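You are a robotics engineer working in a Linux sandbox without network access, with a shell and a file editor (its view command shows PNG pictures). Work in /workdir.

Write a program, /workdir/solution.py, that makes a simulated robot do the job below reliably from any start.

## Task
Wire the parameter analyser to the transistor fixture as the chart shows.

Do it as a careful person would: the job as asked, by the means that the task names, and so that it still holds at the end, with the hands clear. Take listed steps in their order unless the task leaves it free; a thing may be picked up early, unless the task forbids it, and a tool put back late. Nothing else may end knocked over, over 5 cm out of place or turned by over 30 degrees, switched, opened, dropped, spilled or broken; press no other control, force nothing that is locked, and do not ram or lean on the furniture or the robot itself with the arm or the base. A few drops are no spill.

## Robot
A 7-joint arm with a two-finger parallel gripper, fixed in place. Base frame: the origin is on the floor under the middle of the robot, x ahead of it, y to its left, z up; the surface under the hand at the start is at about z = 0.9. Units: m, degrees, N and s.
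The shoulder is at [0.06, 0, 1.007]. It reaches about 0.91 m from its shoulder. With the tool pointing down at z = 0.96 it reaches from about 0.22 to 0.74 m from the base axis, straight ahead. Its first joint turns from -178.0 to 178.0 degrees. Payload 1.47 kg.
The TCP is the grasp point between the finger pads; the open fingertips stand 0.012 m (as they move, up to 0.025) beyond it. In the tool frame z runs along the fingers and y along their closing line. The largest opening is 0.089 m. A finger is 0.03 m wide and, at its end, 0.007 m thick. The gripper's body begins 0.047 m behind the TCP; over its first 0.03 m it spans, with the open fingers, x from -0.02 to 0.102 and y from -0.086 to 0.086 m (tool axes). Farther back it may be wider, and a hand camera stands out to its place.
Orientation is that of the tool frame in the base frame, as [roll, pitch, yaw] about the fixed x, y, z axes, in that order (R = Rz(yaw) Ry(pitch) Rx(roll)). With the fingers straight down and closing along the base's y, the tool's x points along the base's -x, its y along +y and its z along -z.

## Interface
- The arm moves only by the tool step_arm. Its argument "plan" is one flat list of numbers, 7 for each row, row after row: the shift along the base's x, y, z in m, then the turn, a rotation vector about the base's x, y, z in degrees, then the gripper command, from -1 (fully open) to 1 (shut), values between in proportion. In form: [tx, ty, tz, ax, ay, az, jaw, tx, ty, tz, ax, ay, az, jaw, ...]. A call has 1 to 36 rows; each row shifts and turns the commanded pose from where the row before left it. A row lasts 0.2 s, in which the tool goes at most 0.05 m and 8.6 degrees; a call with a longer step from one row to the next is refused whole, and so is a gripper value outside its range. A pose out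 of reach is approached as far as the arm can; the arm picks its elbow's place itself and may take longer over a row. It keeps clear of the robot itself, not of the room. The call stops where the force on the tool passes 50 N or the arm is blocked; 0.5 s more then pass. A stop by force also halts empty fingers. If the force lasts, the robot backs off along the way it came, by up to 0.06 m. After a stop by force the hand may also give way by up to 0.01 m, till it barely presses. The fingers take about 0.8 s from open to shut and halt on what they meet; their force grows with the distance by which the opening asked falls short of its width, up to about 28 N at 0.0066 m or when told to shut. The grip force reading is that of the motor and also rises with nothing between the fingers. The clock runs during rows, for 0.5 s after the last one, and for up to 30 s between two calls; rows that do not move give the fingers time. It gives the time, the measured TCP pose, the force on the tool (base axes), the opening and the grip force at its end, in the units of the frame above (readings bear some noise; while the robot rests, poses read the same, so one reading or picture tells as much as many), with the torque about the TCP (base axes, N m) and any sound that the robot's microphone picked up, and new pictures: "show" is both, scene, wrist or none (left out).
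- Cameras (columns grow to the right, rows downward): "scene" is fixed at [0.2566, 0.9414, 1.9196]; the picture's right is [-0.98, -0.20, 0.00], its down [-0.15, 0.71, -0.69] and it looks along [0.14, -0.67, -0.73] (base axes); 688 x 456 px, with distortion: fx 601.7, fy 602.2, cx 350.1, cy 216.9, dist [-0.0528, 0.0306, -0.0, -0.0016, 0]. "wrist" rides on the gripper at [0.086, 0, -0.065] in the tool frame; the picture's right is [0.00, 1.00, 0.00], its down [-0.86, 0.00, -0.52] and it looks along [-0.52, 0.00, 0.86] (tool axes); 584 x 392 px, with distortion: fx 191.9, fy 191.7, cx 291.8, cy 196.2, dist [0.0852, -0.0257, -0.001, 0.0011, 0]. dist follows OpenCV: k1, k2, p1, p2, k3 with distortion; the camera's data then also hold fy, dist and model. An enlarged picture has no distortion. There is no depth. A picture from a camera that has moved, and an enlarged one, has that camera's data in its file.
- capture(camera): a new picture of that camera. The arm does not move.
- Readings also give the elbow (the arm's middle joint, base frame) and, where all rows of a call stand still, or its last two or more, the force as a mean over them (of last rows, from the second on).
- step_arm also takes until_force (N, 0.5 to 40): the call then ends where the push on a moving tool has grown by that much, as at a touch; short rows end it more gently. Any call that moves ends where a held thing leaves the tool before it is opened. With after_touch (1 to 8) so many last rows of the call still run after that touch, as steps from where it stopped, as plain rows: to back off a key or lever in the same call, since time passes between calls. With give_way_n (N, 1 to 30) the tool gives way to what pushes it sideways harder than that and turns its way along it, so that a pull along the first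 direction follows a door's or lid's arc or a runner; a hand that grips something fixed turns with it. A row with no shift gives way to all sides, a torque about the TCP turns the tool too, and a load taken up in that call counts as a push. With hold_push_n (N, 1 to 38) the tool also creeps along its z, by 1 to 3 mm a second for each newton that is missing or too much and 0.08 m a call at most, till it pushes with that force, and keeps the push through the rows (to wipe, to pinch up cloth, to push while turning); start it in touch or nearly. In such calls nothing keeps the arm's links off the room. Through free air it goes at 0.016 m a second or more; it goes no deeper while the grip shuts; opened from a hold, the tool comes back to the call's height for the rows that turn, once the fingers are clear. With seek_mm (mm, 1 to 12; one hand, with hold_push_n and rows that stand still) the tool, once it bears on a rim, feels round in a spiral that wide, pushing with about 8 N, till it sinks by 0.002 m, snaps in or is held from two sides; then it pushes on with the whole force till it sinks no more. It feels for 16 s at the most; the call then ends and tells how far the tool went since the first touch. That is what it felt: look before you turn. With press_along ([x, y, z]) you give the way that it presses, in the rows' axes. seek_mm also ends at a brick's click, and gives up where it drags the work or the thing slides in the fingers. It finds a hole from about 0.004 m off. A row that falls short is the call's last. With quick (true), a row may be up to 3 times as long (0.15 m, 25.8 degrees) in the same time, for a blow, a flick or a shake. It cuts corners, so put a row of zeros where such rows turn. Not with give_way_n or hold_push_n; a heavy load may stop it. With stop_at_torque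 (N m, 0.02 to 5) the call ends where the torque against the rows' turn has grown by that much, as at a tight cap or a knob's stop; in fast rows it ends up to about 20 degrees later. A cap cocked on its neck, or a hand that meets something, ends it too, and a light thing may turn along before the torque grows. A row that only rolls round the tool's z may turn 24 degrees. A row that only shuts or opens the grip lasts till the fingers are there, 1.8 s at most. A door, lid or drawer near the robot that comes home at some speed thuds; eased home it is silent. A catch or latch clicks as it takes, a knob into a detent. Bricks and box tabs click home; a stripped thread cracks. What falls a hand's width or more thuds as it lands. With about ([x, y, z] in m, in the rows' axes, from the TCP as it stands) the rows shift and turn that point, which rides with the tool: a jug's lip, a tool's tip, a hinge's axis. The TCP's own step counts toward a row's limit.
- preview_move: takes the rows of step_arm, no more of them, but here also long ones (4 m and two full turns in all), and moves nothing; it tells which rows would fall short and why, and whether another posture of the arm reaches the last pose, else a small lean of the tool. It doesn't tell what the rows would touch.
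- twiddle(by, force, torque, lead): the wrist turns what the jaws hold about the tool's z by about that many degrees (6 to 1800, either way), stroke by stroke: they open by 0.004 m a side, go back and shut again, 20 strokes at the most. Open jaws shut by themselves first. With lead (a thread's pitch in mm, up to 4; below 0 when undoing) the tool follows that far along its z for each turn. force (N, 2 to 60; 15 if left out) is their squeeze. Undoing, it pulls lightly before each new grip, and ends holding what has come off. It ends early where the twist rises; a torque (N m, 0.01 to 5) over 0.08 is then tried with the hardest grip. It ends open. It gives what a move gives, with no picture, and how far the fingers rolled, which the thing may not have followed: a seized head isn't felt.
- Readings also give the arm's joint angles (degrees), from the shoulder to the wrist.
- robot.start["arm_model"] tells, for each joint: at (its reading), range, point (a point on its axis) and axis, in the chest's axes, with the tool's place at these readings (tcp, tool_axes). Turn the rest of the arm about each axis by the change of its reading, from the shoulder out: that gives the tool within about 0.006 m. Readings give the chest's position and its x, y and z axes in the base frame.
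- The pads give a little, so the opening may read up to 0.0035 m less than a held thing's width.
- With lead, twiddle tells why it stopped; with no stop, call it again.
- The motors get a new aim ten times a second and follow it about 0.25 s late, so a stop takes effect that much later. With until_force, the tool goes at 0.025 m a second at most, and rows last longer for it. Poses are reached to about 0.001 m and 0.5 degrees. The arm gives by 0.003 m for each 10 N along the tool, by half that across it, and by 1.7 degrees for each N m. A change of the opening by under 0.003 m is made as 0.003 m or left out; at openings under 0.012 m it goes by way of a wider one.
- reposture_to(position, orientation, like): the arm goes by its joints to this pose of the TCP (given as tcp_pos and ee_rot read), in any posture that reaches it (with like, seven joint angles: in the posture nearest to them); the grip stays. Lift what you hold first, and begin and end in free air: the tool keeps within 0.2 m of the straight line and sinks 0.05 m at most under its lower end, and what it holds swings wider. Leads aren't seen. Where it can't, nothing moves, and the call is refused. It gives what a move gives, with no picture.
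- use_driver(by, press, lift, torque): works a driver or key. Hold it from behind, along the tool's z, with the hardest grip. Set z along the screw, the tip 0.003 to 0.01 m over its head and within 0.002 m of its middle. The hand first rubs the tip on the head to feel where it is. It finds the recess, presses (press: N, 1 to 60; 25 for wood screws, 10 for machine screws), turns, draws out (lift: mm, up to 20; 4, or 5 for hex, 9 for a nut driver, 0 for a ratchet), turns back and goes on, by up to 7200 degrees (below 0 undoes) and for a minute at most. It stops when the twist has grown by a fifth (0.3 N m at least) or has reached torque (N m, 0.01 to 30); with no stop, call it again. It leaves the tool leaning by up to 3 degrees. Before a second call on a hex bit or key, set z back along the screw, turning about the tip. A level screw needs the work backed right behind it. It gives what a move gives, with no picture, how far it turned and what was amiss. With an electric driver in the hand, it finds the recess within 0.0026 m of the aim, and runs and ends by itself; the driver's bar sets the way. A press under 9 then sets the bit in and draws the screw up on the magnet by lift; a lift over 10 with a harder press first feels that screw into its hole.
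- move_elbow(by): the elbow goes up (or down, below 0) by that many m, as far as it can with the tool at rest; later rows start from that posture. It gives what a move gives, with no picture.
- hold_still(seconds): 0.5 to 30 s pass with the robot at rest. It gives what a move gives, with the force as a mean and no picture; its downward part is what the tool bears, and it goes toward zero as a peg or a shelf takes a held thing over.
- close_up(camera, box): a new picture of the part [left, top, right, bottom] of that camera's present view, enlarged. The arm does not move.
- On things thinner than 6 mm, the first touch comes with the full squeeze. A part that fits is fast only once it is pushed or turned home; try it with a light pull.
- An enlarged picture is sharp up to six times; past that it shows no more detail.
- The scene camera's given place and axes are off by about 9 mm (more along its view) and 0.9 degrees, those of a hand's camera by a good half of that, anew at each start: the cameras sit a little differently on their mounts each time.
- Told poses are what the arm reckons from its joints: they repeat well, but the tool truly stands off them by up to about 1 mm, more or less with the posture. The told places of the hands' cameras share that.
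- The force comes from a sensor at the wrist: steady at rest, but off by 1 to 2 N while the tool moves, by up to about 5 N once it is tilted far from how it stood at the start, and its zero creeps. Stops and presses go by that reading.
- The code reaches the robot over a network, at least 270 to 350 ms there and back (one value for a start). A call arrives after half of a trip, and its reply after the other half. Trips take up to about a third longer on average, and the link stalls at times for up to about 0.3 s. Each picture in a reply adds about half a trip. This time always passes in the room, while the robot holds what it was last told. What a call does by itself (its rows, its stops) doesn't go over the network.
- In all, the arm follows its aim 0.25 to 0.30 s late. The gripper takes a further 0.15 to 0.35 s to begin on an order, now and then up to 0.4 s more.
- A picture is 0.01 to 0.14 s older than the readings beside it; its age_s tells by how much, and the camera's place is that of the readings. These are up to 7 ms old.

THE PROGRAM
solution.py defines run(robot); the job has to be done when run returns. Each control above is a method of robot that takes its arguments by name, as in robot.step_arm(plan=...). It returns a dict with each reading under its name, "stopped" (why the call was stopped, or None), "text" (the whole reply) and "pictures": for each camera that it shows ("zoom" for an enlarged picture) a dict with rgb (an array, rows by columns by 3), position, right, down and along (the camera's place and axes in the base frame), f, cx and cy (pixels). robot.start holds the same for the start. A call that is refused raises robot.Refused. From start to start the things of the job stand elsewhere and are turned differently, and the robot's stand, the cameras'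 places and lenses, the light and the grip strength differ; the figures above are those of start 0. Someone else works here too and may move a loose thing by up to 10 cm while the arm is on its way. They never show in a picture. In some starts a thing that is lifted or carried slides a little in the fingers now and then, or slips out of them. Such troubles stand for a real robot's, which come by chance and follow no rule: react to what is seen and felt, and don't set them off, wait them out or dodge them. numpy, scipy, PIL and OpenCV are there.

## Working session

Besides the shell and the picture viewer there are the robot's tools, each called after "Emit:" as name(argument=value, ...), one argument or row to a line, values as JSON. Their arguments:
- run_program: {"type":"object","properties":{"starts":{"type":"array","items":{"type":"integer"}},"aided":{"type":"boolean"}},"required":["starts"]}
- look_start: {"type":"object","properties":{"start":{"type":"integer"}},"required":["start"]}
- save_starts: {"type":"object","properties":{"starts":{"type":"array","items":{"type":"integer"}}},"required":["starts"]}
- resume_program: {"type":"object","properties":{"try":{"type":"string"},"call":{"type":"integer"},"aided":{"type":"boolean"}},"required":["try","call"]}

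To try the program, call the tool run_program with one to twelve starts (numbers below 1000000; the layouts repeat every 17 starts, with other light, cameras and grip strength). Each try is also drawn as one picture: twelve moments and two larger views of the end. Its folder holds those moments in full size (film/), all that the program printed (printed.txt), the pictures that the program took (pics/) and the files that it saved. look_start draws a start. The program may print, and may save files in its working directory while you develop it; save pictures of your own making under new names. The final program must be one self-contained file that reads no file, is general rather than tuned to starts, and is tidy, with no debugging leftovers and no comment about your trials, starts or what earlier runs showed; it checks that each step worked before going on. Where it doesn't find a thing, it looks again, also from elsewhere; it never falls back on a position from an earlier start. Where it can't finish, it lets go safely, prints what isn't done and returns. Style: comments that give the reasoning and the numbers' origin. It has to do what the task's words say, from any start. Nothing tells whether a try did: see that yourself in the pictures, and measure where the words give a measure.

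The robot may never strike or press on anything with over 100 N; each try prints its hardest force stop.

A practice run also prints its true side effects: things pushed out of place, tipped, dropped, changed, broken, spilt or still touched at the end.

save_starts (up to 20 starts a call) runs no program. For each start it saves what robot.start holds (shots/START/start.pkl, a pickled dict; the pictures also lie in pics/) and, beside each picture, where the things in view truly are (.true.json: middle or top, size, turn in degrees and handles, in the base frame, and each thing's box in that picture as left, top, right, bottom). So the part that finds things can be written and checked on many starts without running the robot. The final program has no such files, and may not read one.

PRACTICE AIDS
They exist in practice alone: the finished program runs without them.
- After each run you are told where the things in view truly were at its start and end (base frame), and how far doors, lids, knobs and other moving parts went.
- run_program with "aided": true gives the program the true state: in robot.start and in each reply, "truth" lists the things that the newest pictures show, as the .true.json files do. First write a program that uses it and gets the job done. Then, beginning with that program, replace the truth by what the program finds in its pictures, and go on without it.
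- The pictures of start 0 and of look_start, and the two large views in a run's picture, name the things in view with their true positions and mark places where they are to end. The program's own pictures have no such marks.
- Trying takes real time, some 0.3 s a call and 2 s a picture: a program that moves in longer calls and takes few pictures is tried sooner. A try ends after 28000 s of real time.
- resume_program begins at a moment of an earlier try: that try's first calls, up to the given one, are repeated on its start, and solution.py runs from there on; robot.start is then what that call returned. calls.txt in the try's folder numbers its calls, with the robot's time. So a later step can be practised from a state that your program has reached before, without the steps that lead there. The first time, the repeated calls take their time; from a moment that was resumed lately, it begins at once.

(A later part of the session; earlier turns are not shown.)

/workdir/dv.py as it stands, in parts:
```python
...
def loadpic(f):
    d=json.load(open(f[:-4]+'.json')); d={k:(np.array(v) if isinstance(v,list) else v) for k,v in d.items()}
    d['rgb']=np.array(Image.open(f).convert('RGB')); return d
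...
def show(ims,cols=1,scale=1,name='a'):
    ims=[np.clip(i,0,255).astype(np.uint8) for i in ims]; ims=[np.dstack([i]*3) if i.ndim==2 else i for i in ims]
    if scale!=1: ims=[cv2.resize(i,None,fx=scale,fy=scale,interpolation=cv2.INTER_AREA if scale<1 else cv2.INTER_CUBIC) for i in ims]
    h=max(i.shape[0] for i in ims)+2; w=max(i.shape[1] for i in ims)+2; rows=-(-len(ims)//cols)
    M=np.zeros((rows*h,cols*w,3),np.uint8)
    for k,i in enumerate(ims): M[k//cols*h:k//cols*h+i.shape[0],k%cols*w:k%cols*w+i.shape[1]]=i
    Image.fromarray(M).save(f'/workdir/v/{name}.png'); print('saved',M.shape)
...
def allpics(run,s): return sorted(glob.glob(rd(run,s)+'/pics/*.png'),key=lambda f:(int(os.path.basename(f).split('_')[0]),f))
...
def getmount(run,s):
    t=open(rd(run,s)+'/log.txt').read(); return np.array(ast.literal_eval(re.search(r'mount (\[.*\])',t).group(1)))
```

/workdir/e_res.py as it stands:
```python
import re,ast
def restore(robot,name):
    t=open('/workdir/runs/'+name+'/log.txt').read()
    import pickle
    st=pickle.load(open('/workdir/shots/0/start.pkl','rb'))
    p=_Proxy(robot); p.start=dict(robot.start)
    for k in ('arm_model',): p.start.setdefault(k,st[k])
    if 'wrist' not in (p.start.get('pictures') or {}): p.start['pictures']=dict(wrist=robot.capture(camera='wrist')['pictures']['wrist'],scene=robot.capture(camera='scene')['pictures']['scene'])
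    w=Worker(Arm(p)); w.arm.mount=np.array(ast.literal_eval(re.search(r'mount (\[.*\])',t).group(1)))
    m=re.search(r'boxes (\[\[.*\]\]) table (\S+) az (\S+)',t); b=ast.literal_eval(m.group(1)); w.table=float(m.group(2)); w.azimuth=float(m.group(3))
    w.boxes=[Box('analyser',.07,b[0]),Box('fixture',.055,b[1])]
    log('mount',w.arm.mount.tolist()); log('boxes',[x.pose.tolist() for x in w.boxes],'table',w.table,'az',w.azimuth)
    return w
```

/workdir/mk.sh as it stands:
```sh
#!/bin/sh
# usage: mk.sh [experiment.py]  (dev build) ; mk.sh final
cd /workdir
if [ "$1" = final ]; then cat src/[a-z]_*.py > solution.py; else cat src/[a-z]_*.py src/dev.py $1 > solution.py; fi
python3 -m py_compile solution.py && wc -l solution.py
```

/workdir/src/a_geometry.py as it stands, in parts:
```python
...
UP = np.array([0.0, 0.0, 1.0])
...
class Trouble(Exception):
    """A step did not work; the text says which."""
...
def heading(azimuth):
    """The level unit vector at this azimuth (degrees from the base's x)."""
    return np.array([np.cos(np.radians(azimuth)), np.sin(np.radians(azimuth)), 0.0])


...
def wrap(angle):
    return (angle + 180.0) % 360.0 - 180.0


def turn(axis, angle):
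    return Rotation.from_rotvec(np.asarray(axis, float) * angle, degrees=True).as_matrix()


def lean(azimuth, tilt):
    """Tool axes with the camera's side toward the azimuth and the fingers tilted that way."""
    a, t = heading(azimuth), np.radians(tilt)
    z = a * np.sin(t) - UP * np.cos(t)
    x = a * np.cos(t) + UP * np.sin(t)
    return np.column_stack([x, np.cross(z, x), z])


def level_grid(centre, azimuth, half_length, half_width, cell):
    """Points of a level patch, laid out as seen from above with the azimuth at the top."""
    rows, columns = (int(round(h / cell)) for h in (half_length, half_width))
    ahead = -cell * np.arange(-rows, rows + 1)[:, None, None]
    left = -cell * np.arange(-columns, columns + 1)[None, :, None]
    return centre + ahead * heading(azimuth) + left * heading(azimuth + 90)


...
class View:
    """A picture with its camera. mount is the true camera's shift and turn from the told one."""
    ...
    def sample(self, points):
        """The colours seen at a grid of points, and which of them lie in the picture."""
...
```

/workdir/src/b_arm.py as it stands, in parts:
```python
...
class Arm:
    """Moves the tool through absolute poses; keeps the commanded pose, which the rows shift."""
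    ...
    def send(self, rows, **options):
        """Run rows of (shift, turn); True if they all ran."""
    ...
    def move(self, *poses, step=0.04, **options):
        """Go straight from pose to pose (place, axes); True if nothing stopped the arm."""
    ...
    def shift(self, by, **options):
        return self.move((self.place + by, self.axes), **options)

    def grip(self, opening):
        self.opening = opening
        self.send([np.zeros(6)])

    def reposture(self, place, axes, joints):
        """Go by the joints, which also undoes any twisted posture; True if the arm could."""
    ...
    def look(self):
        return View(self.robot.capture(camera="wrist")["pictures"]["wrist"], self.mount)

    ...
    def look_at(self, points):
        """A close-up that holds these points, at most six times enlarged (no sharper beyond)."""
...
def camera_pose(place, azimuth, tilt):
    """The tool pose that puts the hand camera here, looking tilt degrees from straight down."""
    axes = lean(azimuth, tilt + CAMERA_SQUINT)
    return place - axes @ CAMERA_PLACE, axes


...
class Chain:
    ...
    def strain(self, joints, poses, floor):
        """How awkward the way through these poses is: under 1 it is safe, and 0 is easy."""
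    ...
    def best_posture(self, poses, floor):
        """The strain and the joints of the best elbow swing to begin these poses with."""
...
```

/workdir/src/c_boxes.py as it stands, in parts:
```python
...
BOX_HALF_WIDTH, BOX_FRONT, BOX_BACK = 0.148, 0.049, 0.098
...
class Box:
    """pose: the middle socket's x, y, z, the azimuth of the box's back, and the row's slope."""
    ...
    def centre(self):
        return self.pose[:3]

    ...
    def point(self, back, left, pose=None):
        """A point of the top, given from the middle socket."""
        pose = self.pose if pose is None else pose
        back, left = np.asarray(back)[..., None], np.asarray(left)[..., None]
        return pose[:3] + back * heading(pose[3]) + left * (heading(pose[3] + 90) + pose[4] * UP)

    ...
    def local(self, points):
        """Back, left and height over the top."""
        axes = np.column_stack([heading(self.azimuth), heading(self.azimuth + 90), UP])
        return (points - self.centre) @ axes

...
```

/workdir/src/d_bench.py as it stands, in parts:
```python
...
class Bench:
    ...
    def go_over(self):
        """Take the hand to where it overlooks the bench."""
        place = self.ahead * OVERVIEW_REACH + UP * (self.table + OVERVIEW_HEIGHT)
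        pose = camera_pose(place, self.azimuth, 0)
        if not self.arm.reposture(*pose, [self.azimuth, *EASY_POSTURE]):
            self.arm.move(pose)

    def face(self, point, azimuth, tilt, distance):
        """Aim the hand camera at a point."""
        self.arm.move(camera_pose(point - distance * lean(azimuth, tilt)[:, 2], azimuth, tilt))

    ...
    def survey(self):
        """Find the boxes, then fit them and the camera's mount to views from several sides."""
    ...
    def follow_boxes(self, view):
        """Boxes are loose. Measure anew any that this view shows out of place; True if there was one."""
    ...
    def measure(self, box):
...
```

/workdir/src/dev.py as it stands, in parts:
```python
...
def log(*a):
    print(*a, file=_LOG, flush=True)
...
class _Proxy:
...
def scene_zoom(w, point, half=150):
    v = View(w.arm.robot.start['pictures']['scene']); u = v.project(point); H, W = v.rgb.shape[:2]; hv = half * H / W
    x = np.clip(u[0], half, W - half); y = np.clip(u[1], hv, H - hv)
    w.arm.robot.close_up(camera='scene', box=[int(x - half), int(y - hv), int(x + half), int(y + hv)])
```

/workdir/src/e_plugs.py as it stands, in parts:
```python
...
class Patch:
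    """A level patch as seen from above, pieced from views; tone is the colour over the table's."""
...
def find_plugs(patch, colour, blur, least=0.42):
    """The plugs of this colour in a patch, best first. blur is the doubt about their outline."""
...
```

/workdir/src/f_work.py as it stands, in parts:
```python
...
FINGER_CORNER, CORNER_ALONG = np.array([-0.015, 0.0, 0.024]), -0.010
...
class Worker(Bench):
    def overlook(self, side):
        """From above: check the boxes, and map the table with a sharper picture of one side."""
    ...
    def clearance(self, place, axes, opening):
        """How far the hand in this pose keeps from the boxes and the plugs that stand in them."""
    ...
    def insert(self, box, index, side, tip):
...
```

View /workdir/v/a.png

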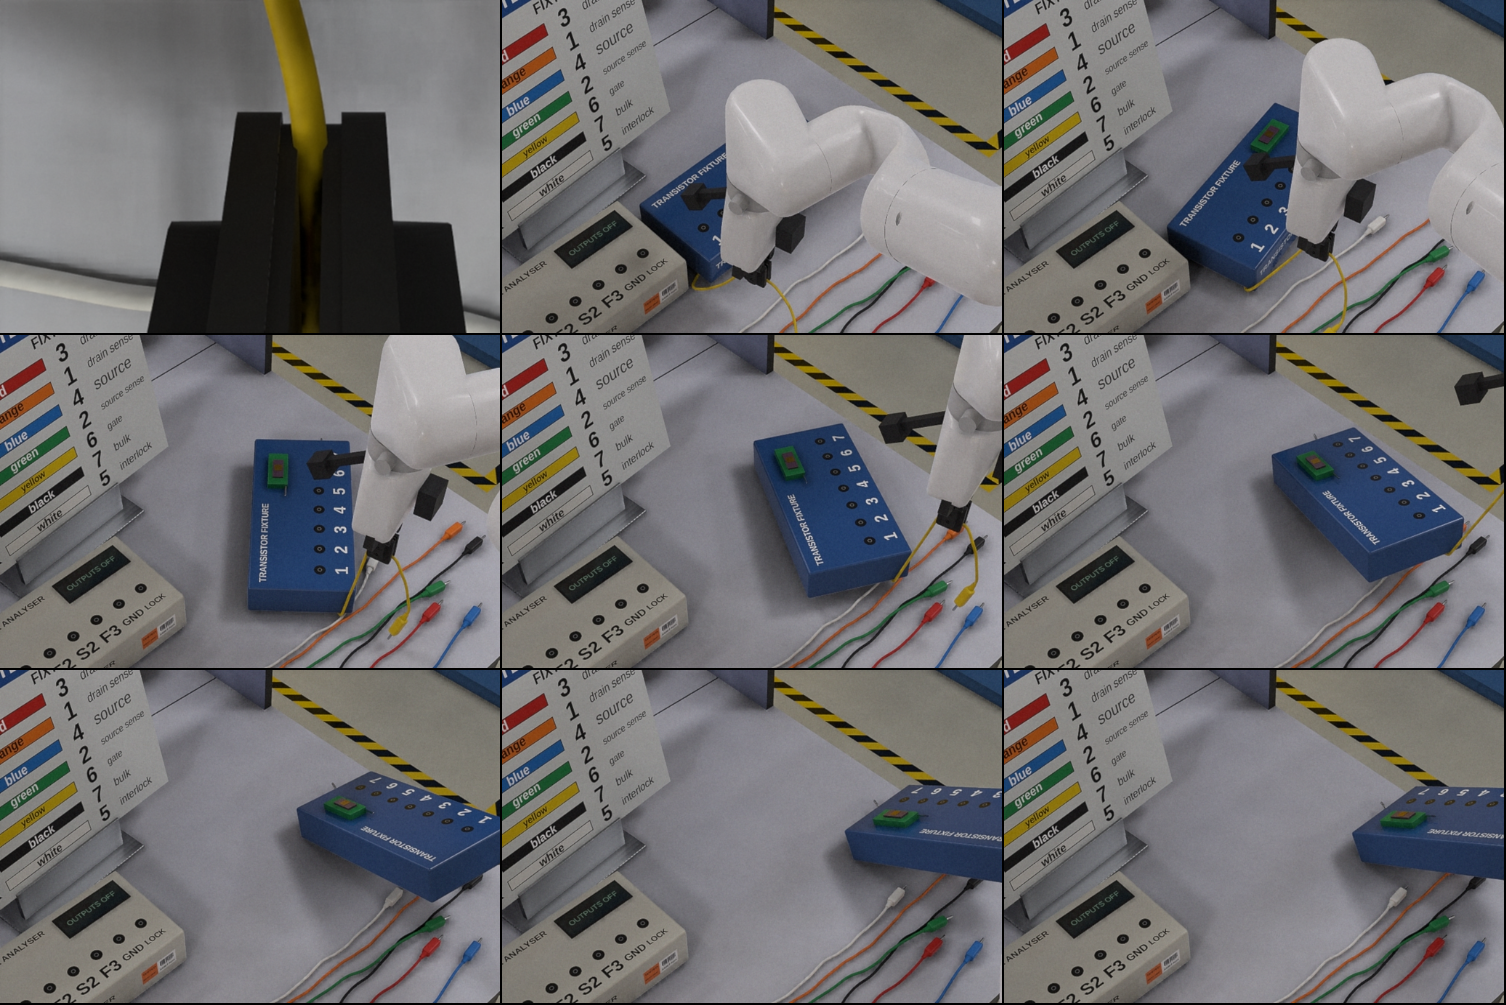

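```bash
cd /workdir
cat e_res.py > e_under.py; cat >> e_under.py <<'E'
def run(robot):
    w=restore(robot,'014_start10'); arm=w.arm; fx=w.boxes[1]
    arm.opening=0.08
    for left,az in ((BOX_HALF_WIDTH,0),(0,0),(-BOX_HALF_WIDTH,0)):
        P=fx.point(-BOX_FRONT,left)-UP*fx.height
        hi=camera_pose(P-heading(az)*0.13+UP*0.2,az+160,-84); lo=camera_pose(P-heading(az-20)*0.13+UP*0.034,az+160,-84)
        if left>0:
            s,j=w.chain.best_posture([hi,lo],w.table); log(s,j); arm.reposture(*hi,j)
        arm.move(hi); arm.move(lo,until_force=4)
        arm.look(); arm.look_at([P+w.left*0.05,P-w.left*0.05])
        arm.move(hi)
E
./mk.sh e_under.py
```

```text
975 solution.py
```

Emit:
resume_program(
  try="014_start10",
  call=35,
)

```text
start 10: the program ran to its end; ended at 110 s after 18 calls; force stops 0; side effects: none; picture: runs/016_start10/film.png
truly, at the start (base frame, m): red lead middle [0.317, 0.044, 0.903]; red plug middle [0.28, 0.374, 0.906], turned 6.0 degrees; red plug middle [0.351, -0.286, 0.906], turned -176.0 degrees; orange lead middle [0.435, -0.097, 0.902]; orange plug middle [0.441, 0.234, 0.906], turned -1.0 degrees; orange plug middle [0.425, -0.429, 0.906], turned 179.0 degrees; blue lead middle [0.331, -0.005, 0.902]; blue plug middle [0.342, 0.315, 0.906], turned 4.0 degrees; blue plug middle [0.307, -0.322, 0.906], turned -172.0 degrees; green lead middle [0.408, 0.008, 0.903]; green plug middle [0.406, 0.339, 0.906], turned 2.0 degrees; green plug middle [0.373, -0.322, 0.907], turned 168.0 degrees; yellow lead middle [0.597, -0.082, 0.902]; yellow plug middle [0.541, 0.245, 0.906], turned 10.0 degrees; yellow plug middle [0.656, -0.409, 0.907], turned -170.0 degrees; black lead middle [0.384, -0.097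, 0.902]
truly, at the end (base frame, m): red lead middle [0.317, 0.044, 0.903]; red plug middle [0.28, 0.374, 0.906], turned 6.0 degrees; red plug middle [0.351, -0.286, 0.906], turned -176.0 degrees; orange lead middle [0.435, -0.097, 0.902]; orange plug middle [0.441, 0.234, 0.906], turned -1.0 degrees; orange plug middle [0.425, -0.429, 0.906], turned 179.0 degrees; blue lead middle [0.331, -0.004, 0.902]; blue plug middle [0.342, 0.316, 0.906], turned 5.0 degrees; blue plug middle [0.307, -0.322, 0.906], turned -172.0 degrees; green lead middle [0.408, 0.008, 0.903]; green plug middle [0.406, 0.339, 0.906], turned 2.0 degrees; green plug middle [0.373, -0.322, 0.907], turned 168.0 degrees; yellow lead middle [0.57, -0.121, 0.903]; yellow plug middle [0.386, 0.038, 0.908], turned 16.0 degrees; yellow plug middle [0.656, -0.409, 0.907], turned -170.0 degrees; black lead middle [0.383, -0.097, 0.902]
```

```bash
cd /workdir && cat > /tmp/p.py <<'E'
import sys; sys.path.insert(0,'/workdir')
from dv import *
fs=allpics(16,10); print([os.path.basename(f) for f in fs])
ims=[np.array(Image.open(f).convert('RGB'))[::-1,::-1] for f in fs[-6:]]
ims=[255*(i/255.)**0.6 for i in ims]
show(ims[0::2]+ims[1::2],3,1)
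E
python3 /tmp/p.py
```

```text
['047_wrist.png', '048_scene.png', '054_wrist.png', '055_zoom.png', '060_wrist.png', '061_zoom.png', '066_wrist.png', '067_zoom.png']
saved (788, 1758, 3)
```

View /workdir/v/a.png

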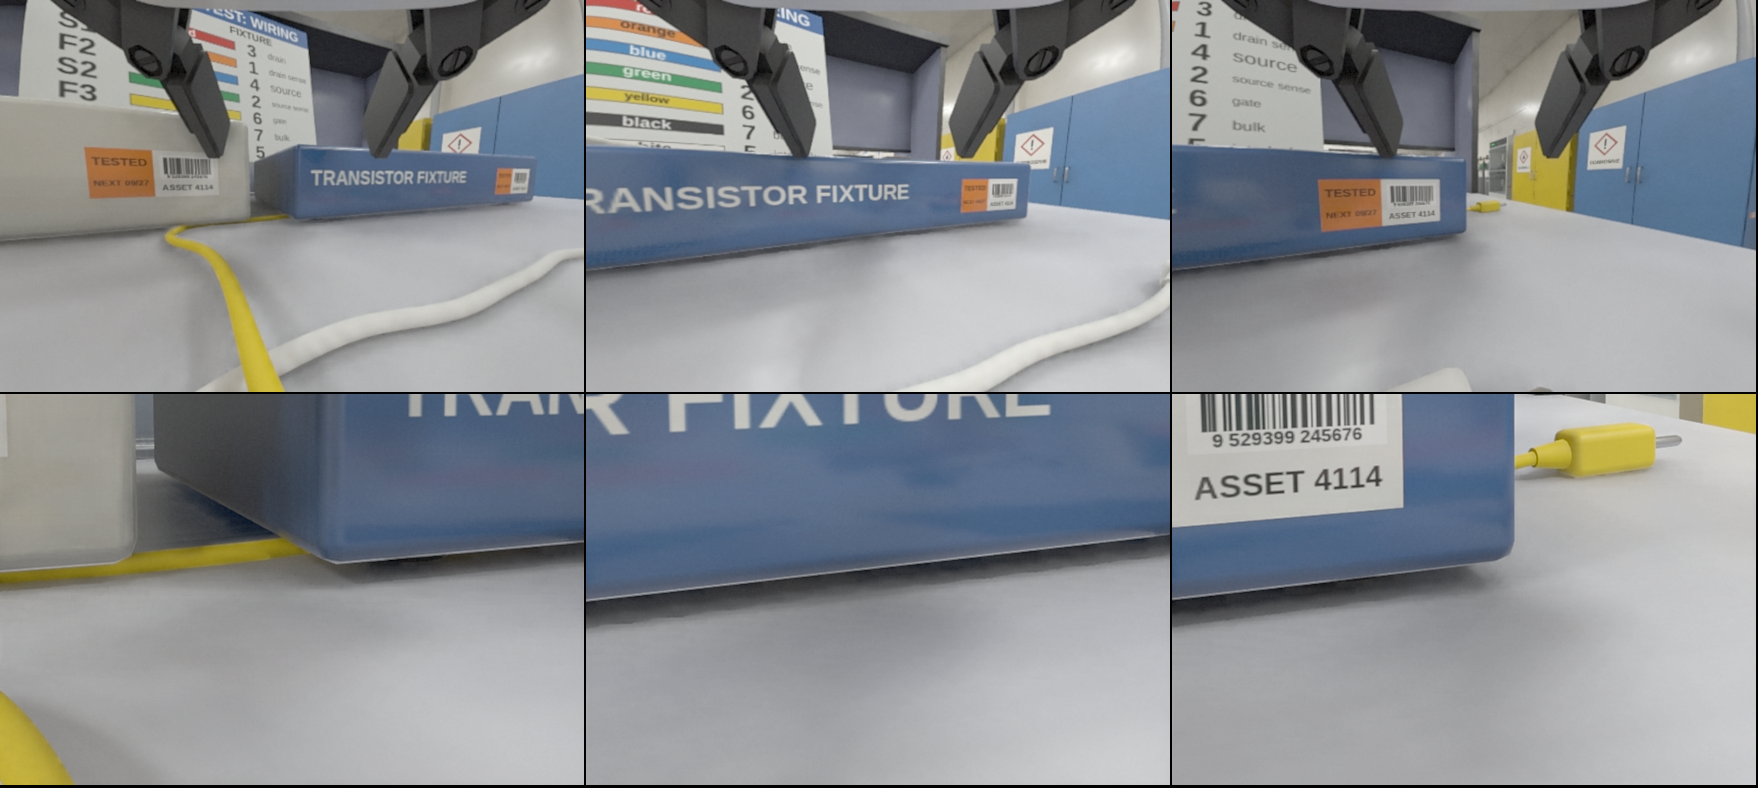

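```bash
cd /workdir
cut -c1-170 runs/008_start10/printed.txt | tail -32; cat > /tmp/p.py <<'E'
import sys; sys.path.insert(0,'/workdir')
from dv import *
mount=getmount(14,10)
fs=allpics(16,10)
fx=Box('f',.055,[0.6144686984774737, -0.1960029525312743, 0.9562318818560709, 1.168,0])
ims=[]
for f,left in ((fs[3],0.148),(fs[7],-0.148)):
    v=View(loadpic(f),mount)
    g=level_grid(fx.point(-0.049,left)*[1,1,0]+UP*0.9003,1.168,0.04,0.05,0.00015)
    c,s=v.sample(g); c=255*(c/255).clip(0)**0.5
    c[266]=[255,0,0]; c[:,333]=[255,0,0]
    for k in range(-3,4): c[266+int(k*66.7),::6]=[0,255,0]; c[::6,333+int(k*66.7)]=[0,255,0]
    ims.append(c)
show(ims,2,1)
E
python3 /tmp/p.py
```

```text
 [0.4496, 0.0004, 1.2498] [0.5, -0.3, -0.2] 0.0888   [0.2, -33.8, 0.0, 112.0, -0.3, 71.7, 0.2]
 [0.6547, -0.3993, 1.0511] [0.6, 0.2, -0.2] 0.03   [-21.5, 36.2, -9.5, 61.6, -19.3, 64.5, 57.3]
   cmd-true [-0.99  1.69 -1.64] [-0.27  0.03 -0.01]
 [0.6534, -0.3971, 0.9294] [1.1, 0.4, 1.1] 0.03   [-19.9, 38.0, -11.6, 78.6, -22.4, 46.7, 65.2]
 [0.6528, -0.3975, 0.9293] [-0.4, 0.1, 3.3] 0.0132   [-19.9, 38.0, -11.6, 78.6, -22.5, 46.8, 65.2]
 [0.6533, -0.3967, 0.9328] [0.9, 0.0, -0.3] 0.0132   [-19.9, 37.8, -11.6, 78.3, -22.4, 47.2, 65.0]
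 [0.6164, -0.3934, 0.9328] [4.4, 4.7, -1.7] 0.0132   [-19.8, 30.5, -12.7, 90.1, -23.9, 42.3, 65.6]
 [0.5803, -0.3884, 0.9323] [8.4, 8.5, -2.5] 0.0132   [-19.8, 24.0, -13.9, 100.2, -25.8, 38.1, 66.1]
 [0.5425, -0.3863, 0.9318] [10.5, 11.8, -3.1] 0.0132   [-20.2, 18.0, -15.3, 109.0, -27.7, 34.7, 66.1]
 [0.5043, -0.3843, 0.9324] [12.9, 14.5, -4.2] 0.0132   [-20.8, 12.1, -16.8, 117.1, -30.0, 31.7, 65.7]
 [0.4676, -0.3818, 0.9323] [15.6, 19.3, -3.7] 0.0132   [-21.7, 6.5, -18.4, 124.2, -32.3, 29.2, 64.8]
 [0.4419, -0.3748, 0.9316] [5.5, 6.7, -1.5] 0.0132 stopped in row 1: the force on  [-22.0, 2.0, -19.6, 129.8, -33.9, 27.3, 63.9]
 [0.4422, -0.3737, 0.9313] [4.5, 4.9, -1.3] 0.0132 stopped in row 1: the force on  [-22.0, 1.9, -19.6, 129.9, -33.5, 27.1, 63.4]
 [0.4419, -0.3734, 0.931] [4.1, 4.3, -1.3] 0.0132 stopped in row 1: the force on  [-22.0, 1.9, -19.6, 129.9, -33.8, 27.3, 63.8]
 [0.4424, -0.3735, 0.9315] [4.1, 4.0, -1.2] 0.0132 stopped in row 1: the force on  [-21.9, 2.0, -19.6, 129.7, -33.6, 27.5, 63.7]
 [0.4422, -0.3735, 0.9312] [4.3, 4.3, -0.9] 0.0132 stopped in row 1: the force on  [-21.9, 2.0, -19.6, 129.7, -33.6, 27.6, 63.7]
 [0.4424, -0.3737, 0.9314] [3.7, 4.4, -1.3] 0.0132 stopped in row 1: the force on  [-21.9, 2.0, -19.6, 129.7, -33.2, 27.4, 63.2]
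 [0.4421, -0.374, 0.9307] [3.4, 4.4, -1.1] 0.0132 stopped in row 1: the force on  [-22.0, 1.9, -19.8, 130.1, -33.7, 26.7, 63.7]
saved (537, 1338, 3)
```

View /workdir/v/a.png

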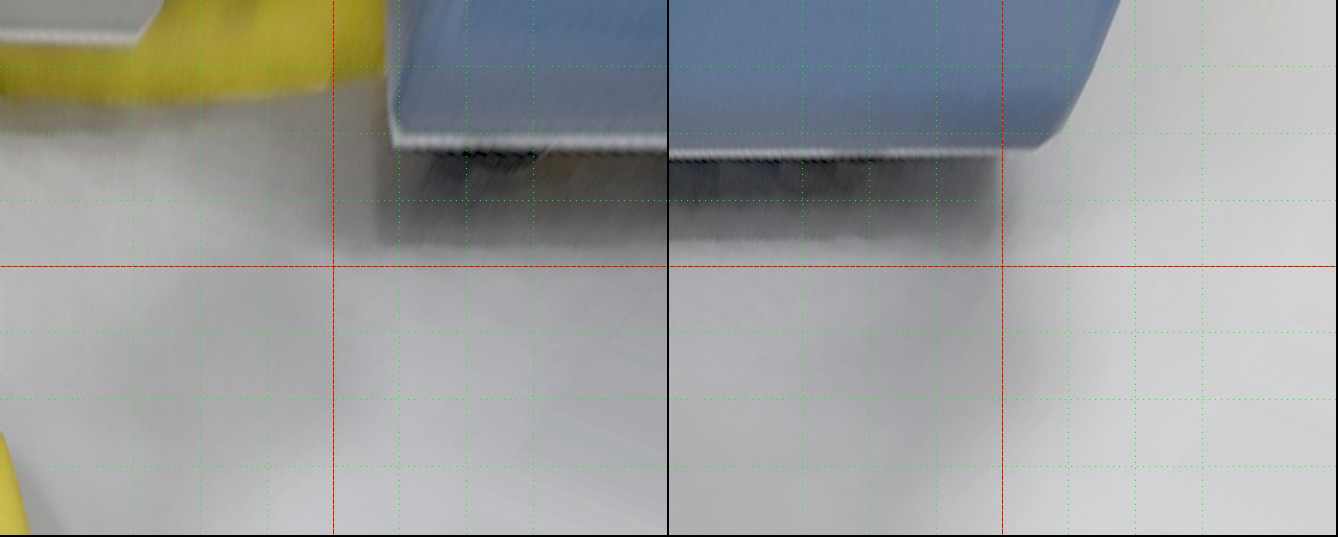

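```bash
cd /workdir && cat > /tmp/p.py <<'E'
import sys; sys.path.insert(0,'/workdir')
from dv import *
ims=[]
for f in ([f for f in allpics(15,10) if 'zoom' in f][-1],'shots/0/pics/000_scene.png','shots/11/pics/000_scene.png','shots/14/pics/000_scene.png'):
    v=View(loadpic(f))
    g=level_grid(np.array([0.8,-0.1,0.9003]),0,0.2,0.35,0.001)
    c,s=v.sample(g); c*=s[...,None]
    for k in range(0,401,50): c[k,::6]=[0,255,0]
    for k in range(0,701,50): c[::6,k]=[0,255,0]
    ims.append(c)
show(ims,2,1)
E
python3 /tmp/p.py
```

```text
saved (806, 1406, 3)
```

View /workdir/v/a.png

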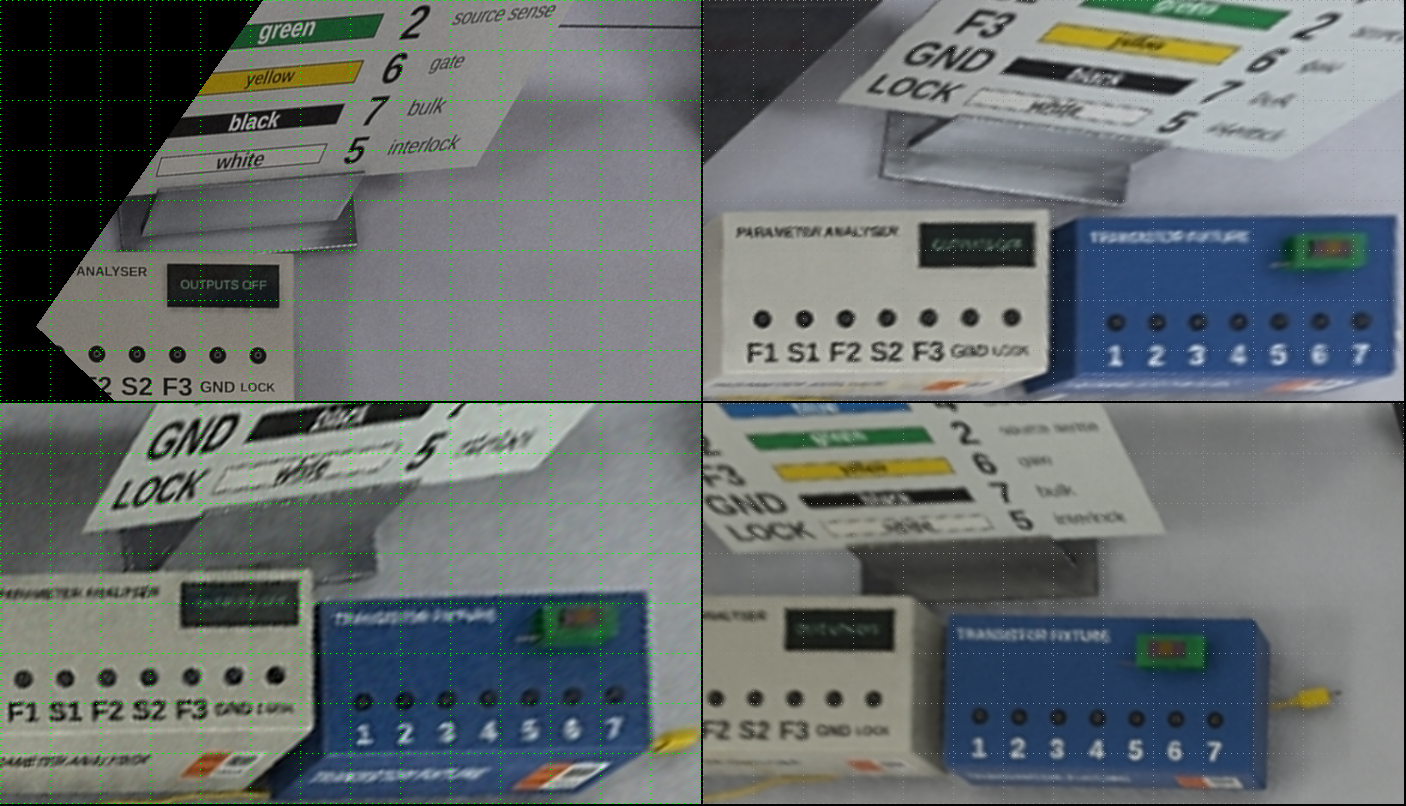

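```bash
cd /workdir && cat > e_step.py <<'E'
class G2:
    def __init__(s, point, azimuth, tilt, roll, opening, table):
        s.axes = turn(heading(azimuth), roll) @ lean(azimuth, tilt)
        s.corner = FINGER_CORNER * [np.sign(tilt), 1, 1]
        s.rise = (opening / 2 + 0.007) * abs(np.sin(np.radians(roll)))
        s.place = np.r_[point[:2], table + s.rise] - s.axes @ s.corner
        s.opening = opening
def plan(w, plug, tilts=(50,35,25,15)):
    opts=[(abs(skew)/10+abs(roll)/4+(50-tilt)/60,skew,roll,tilt) for skew in (0,10,-10,20,-20,30,-30) for roll in (0,10,-10) for tilt in tilts]
    q=np.array(w.arm.reply['joint angles'])
    for c,skew,roll,tilt in sorted(opts):
        g=G2(plug.centre+CORNER_ALONG*heading(plug.azimuth+skew),plug.azimuth+skew,tilt,roll,0.021+0.0004*abs(skew),w.table)
        if w.clearance(g.place,g.axes,g.opening)>0.005:
            st=w.chain.strain(q,[(g.place+UP*0.07,g.axes),(g.place,g.axes)],w.table)
            log('grasp',skew,roll,tilt,st)
            if st<1: return g
    raise Trouble('no room')
def take(w,g):
    arm=w.arm; arm.opening=g.opening
    arm.move((g.place+UP*0.07,g.axes),(g.place+UP*0.02,g.axes))
    arm.move((g.place-UP*0.005,g.axes),step=0.003,until_force=3,show='wrist')
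    v=View(arm.reply['pictures']['wrist'],arm.mount); log('touch',(v.tcp-g.place)*1000)
    arm.place,arm.axes=v.tcp,v.tool_axes; arm.shift(UP*0.001)
    arm.opening=0.0; arm.send([np.zeros(6)]); log('width',arm.width)
def side_look(w,fx):
    P=fx.point(0,-BOX_HALF_WIDTH-0.03)-UP*fx.height
    w.face(P,w.azimuth-35,20,0.27)
    grid=level_grid(P+UP*0.007,w.azimuth,0.1,0.12,0.0007)
    return Patch([w.arm.look_at(grid[::len(grid)-1,::grid.shape[1]-1])],grid,w.hidden)
def run(robot):
    w=Worker(Arm(_Proxy(robot))); w.survey(); arm=w.arm
    log('mount',w.arm.mount.tolist()); log('boxes',[x.pose.tolist() for x in w.boxes],'table',w.table,'az',w.azimuth)
    fx=w.boxes[1]; colour='white' if abs(fx.centre[1]+0.21)<0.004 else 'yellow'; pose0=fx.pose.copy()
    patch=side_look(w,fx)
    plug=find_plugs(patch,colour,0.001)[0]; log(colour,plug.centre,plug.azimuth,plug.score)
    g=plan(w,plug); take(w,g); arm.shift(UP*0.004); zero=arm.force
    foot=fx.point(-BOX_FRONT+0.02,-BOX_HALF_WIDTH+0.02)*[1,1,0]
    L=abs(fx.local(plug.centre)[1])-BOX_HALF_WIDTH+0.02
    hold=(plug.centre-arm.place)@arm.axes; ax0=arm.axes.copy()
    goal=foot+heading(fx.azimuth-140)*L+UP*(plug.centre[2]+0.004)
    dturn=wrap(fx.azimuth-125-plug.azimuth)
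    n=int(np.linalg.norm(goal-plug.centre)/0.01)
    for k in range(1,n+6):
        p=plug.centre+(goal-plug.centre)*min(k/n,1)+UP*0.004*(k<n)+heading(fx.azimuth-140)*0.006*max(k-n,0); ax=turn(UP,dturn*min(k/n,1))@ax0
        ok=arm.move((p-ax@hold,ax),step=0.006); f=arm.force-zero
        log('pull',k,n,arm.tcp,'f',f,round(np.linalg.norm(f),1),'w',arm.width)
        if not ok or np.linalg.norm(f)>(16 if k<n else 11): break
    arm.shift(heading(fx.azimuth+40)*0.008-UP*0.003); arm.grip(0.024); arm.shift(UP*0.1)
    side_look(w,fx); w.measure(fx); log('moved',fx.pose-pose0)
    # step back
    axes=lean(fx.azimuth,0); back=heading(fx.azimuth)
    touch=fx.point(-BOX_FRONT,0)-UP*0.016-axes@[0.016,0,0.024]
    arm.opening=0.085
    arm.move((touch-back*0.015+UP*0.05,axes),(touch-back*0.015,axes)); zero=arm.force
    arm.move((touch+back*0.01,axes),step=0.003,until_force=4); t0=arm.tcp; log('face',(t0-touch)*1000)
    for k in range(30):
        d=arm.tcp-t0; f=arm.force-zero
        log('push',k,'d',d*1000,'f',f)
        if d@back>0.032 or np.linalg.norm(f)>42: break
        arm.shift(back*0.002+UP*(0.002 if (f@back<-10 and d[2]<0.009) else 0)+back*0.002*(d[2]>=0.009))
        if k in (8,14): scene_zoom(w,fx.centre,90)
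    arm.shift(-UP*0.008-back*0.004,step=0.002); arm.shift(-back*0.025,step=0.005); arm.opening=0.012; arm.shift(UP*0.08)
    w.go_over(); w.follow_boxes(arm.look()); log('moved',fx.pose-pose0)
    side_look(w,fx); w.overlook(-1)
E
./mk.sh e_step.py
```

```text
1015 solution.py
```

Emit:
run_program(
  starts=[0,10,11,14],
)

```text
start 0: the program ran to its end; ended at 120 s after 72 calls; force stops 0; side effects: none; picture: runs/017_start0/film.png
truly, at the start (base frame, m): red lead middle [0.335, -0.083, 0.902]; red plug middle [0.328, 0.249, 0.906], turned 1.0 degrees; red plug middle [0.341, -0.415, 0.906], turned -179.0 degrees; orange lead middle [0.477, -0.117, 0.902]; orange plug middle [0.453, 0.214, 0.906], turned 4.0 degrees; orange plug middle [0.498, -0.448, 0.906], turned -176.0 degrees; blue lead middle [0.288, -0.068, 0.902]; blue plug middle [0.29, 0.265, 0.906], turned -1.0 degrees; blue plug middle [0.283, -0.399, 0.906], turned 179.0 degrees; green lead middle [0.396, 0.073, 0.903]; green plug middle [0.355, 0.392, 0.906], turned -11.0 degrees; green plug middle [0.422, -0.252, 0.906], turned -174.0 degrees; yellow lead middle [0.56, 0.053, 0.903]; yellow plug middle [0.582, 0.384, 0.906], turned -3.0 degrees; yellow plug middle [0.546, -0.276, 0.906], turned -178.0 degrees; black lead middle [0.384, -0.002, 0.902]
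truly, at the end (base frame, m): red lead middle [0.335, -0.083, 0.902]; red plug middle [0.328, 0.249, 0.906], turned 1.0 degrees; red plug middle [0.341, -0.415, 0.906], turned -179.0 degrees; orange lead middle [0.477, -0.117, 0.902]; orange plug middle [0.453, 0.214, 0.906], turned 4.0 degrees; orange plug middle [0.498, -0.448, 0.906], turned -176.0 degrees; blue lead middle [0.288, -0.068, 0.902]; blue plug middle [0.29, 0.265, 0.906], turned -1.0 degrees; blue plug middle [0.283, -0.399, 0.906], turned 179.0 degrees; green lead middle [0.396, 0.073, 0.903]; green plug middle [0.355, 0.392, 0.906], turned -11.0 degrees; green plug middle [0.422, -0.252, 0.906], turned -174.0 degrees; yellow lead middle [0.56, 0.053, 0.903]; yellow plug middle [0.582, 0.384, 0.906], turned -3.0 degrees; yellow plug middle [0.546, -0.277, 0.906], turned -177.0 degrees; black lead middle [0.384, -0.002, 0.902]

start 10: the program ran to its end; ended at 119 s after 76 calls; force stops 0; side effects: none; picture: runs/017_start10/film.png
truly, at the start (base frame, m): red lead middle [0.317, 0.044, 0.903]; red plug middle [0.28, 0.374, 0.906], turned 6.0 degrees; red plug middle [0.351, -0.286, 0.906], turned -176.0 degrees; orange lead middle [0.435, -0.097, 0.902]; orange plug middle [0.441, 0.234, 0.906], turned -1.0 degrees; orange plug middle [0.425, -0.429, 0.906], turned 179.0 degrees; blue lead middle [0.331, -0.005, 0.902]; blue plug middle [0.342, 0.315, 0.906], turned 4.0 degrees; blue plug middle [0.307, -0.322, 0.906], turned -172.0 degrees; green lead middle [0.408, 0.008, 0.903]; green plug middle [0.406, 0.339, 0.906], turned 2.0 degrees; green plug middle [0.373, -0.322, 0.907], turned 168.0 degrees; yellow lead middle [0.597, -0.082, 0.902]; yellow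 plug middle [0.541, 0.245, 0.906], turned 10.0 degrees; yellow plug middle [0.656, -0.409, 0.907], turned -170.0 degrees; black lead middle [0.384, -0.097, 0.902]
truly, at the end (base frame, m): red lead middle [0.317, 0.044, 0.903]; red plug middle [0.28, 0.374, 0.906], turned 6.0 degrees; red plug middle [0.351, -0.286, 0.906], turned -176.0 degrees; orange lead middle [0.435, -0.097, 0.902]; orange plug middle [0.441, 0.234, 0.906], turned -1.0 degrees; orange plug middle [0.425, -0.429, 0.906], turned 179.0 degrees; blue lead middle [0.331, -0.005, 0.902]; blue plug middle [0.342, 0.315, 0.906], turned 4.0 degrees; blue plug middle [0.307, -0.322, 0.906], turned -172.0 degrees; green lead middle [0.408, 0.008, 0.903]; green plug middle [0.406, 0.339, 0.906], turned 2.0 degrees; green plug middle [0.373, -0.322, 0.907], turned 168.0 degrees; yellow lead middle [0.585, -0.08, 0.902]; yellow plug middle [0.541, 0.245, 0.906], turned 10.0 degrees; yellow plug middle [0.521, -0.38, 0.907], turned 150.0 degrees; black lead middle [0.384, -0.097, 0.902]

start 11: the program ran to its end; ended at 121 s after 72 calls; force stops 0; side effects: none; picture: runs/017_start11/film.png
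truly, at the start (base frame, m): red lead middle [0.374, 0.103, 0.902]; red plug middle [0.386, 0.435, 0.906], turned -2.0 degrees; red plug middle [0.362, -0.229, 0.906], turned 178.0 degrees; orange lead middle [0.499, -0.032, 0.902]; orange plug middle [0.494, 0.298, 0.906], turned -7.0 degrees; orange plug middle [0.503, -0.363, 0.906], turned -179.0 degrees; blue lead middle [0.332, 0.026, 0.902]; blue plug middle [0.329, 0.358, 0.906], turned 0.0 degrees; blue plug middle [0.332, -0.306, 0.906], turned -180.0 degrees; green lead middle [0.489, 0.058, 0.904]; green plug middle [0.477, 0.387, 0.906], turned -1.0 degrees; green plug middle [0.477, -0.269, 0.906], turned 180.0 degrees; yellow lead middle [0.631, -0.056, 0.902]; yellow plug middle [0.597, 0.274, 0.906], turned 6.0 degrees; yellow plug middle [0.668, -0.386, 0.906], turned -174.0 degrees; black lead middle [0.481, 0.111, 0.904]
truly, at the end (base frame, m): red lead middle [0.374, 0.103, 0.902]; red plug middle [0.386, 0.435, 0.906], turned -2.0 degrees; red plug middle [0.362, -0.229, 0.906], turned 178.0 degrees; orange lead middle [0.499, -0.032, 0.902]; orange plug middle [0.494, 0.298, 0.906], turned -7.0 degrees; orange plug middle [0.503, -0.363, 0.906], turned -179.0 degrees; blue lead middle [0.332, 0.026, 0.902]; blue plug middle [0.329, 0.358, 0.906], turned 0.0 degrees; blue plug middle [0.332, -0.306, 0.906], turned -180.0 degrees; green lead middle [0.489, 0.058, 0.904]; green plug middle [0.477, 0.387, 0.906], turned -1.0 degrees; green plug middle [0.477, -0.269, 0.906], turned 180.0 degrees; yellow lead middle [0.627, -0.054, 0.903]; yellow plug middle [0.597, 0.274, 0.906], turned 6.0 degrees; yellow plug middle [0.559, -0.336, 0.912], turned 129.0 degrees; black lead middle [0.481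, 0.111, 0.904]

start 14: the program crashed; ended at 88 s after 48 calls; force stops 0; side effects: none; picture: runs/017_start14/film.png
truly, at the start (base frame, m): red lead middle [0.38, 0.038, 0.902]; red plug middle [0.385, 0.371, 0.906], turned -1.0 degrees; red plug middle [0.376, -0.293, 0.906], turned 179.0 degrees; orange lead middle [0.501, -0.05, 0.902]; orange plug middle [0.517, 0.281, 0.906], turned -4.0 degrees; orange plug middle [0.483, -0.382, 0.906], turned 177.0 degrees; blue lead middle [0.347, -0.003, 0.902]; blue plug middle [0.346, 0.329, 0.906], turned 0.0 degrees; blue plug middle [0.344, -0.335, 0.906], turned 180.0 degrees; green lead middle [0.487, 0.116, 0.902]; green plug middle [0.521, 0.446, 0.906], turned -4.0 degrees; green plug middle [0.453, -0.214, 0.906], turned 174.0 degrees; yellow lead middle [0.65, -0.013, 0.902]; yellow plug middle [0.596, 0.314, 0.906], turned 10.0 degrees; yellow plug middle [0.706, -0.341, 0.908], turned -171.0 degrees; black lead middle [0.464, 0.043, 0.902]
truly, at the end (base frame, m): red lead middle [0.38, 0.038, 0.902]; red plug middle [0.385, 0.371, 0.906], turned -1.0 degrees; red plug middle [0.376, -0.293, 0.906], turned 179.0 degrees; orange lead middle [0.501, -0.05, 0.902]; orange plug middle [0.517, 0.281, 0.906], turned -4.0 degrees; orange plug middle [0.483, -0.382, 0.906], turned 177.0 degrees; blue lead middle [0.347, -0.003, 0.902]; blue plug middle [0.346, 0.329, 0.906], turned 0.0 degrees; blue plug middle [0.344, -0.335, 0.906], turned 180.0 degrees; green lead middle [0.487, 0.116, 0.902]; green plug middle [0.521, 0.446, 0.906], turned -4.0 degrees; green plug middle [0.453, -0.214, 0.906], turned 174.0 degrees; yellow lead middle [0.634, -0.011, 0.902]; yellow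 plug middle [0.596, 0.314, 0.906], turned 10.0 degrees; yellow plug middle [0.572, -0.317, 0.907], turned 161.0 degrees; black lead middle [0.464, 0.043, 0.902]
Traceback (most recent call last):
  File "solution.py", line 1000, in run
    side_look(w,fx); w.measure(fx); log('moved',fx.pose-pose0)
                     ~~~~~~~~~^^^^
  File "solution.py", line 615, in measure
    raise Trouble(f"the {box.name} was not found again")
<run_path>.Trouble: the fixture was not found again
```

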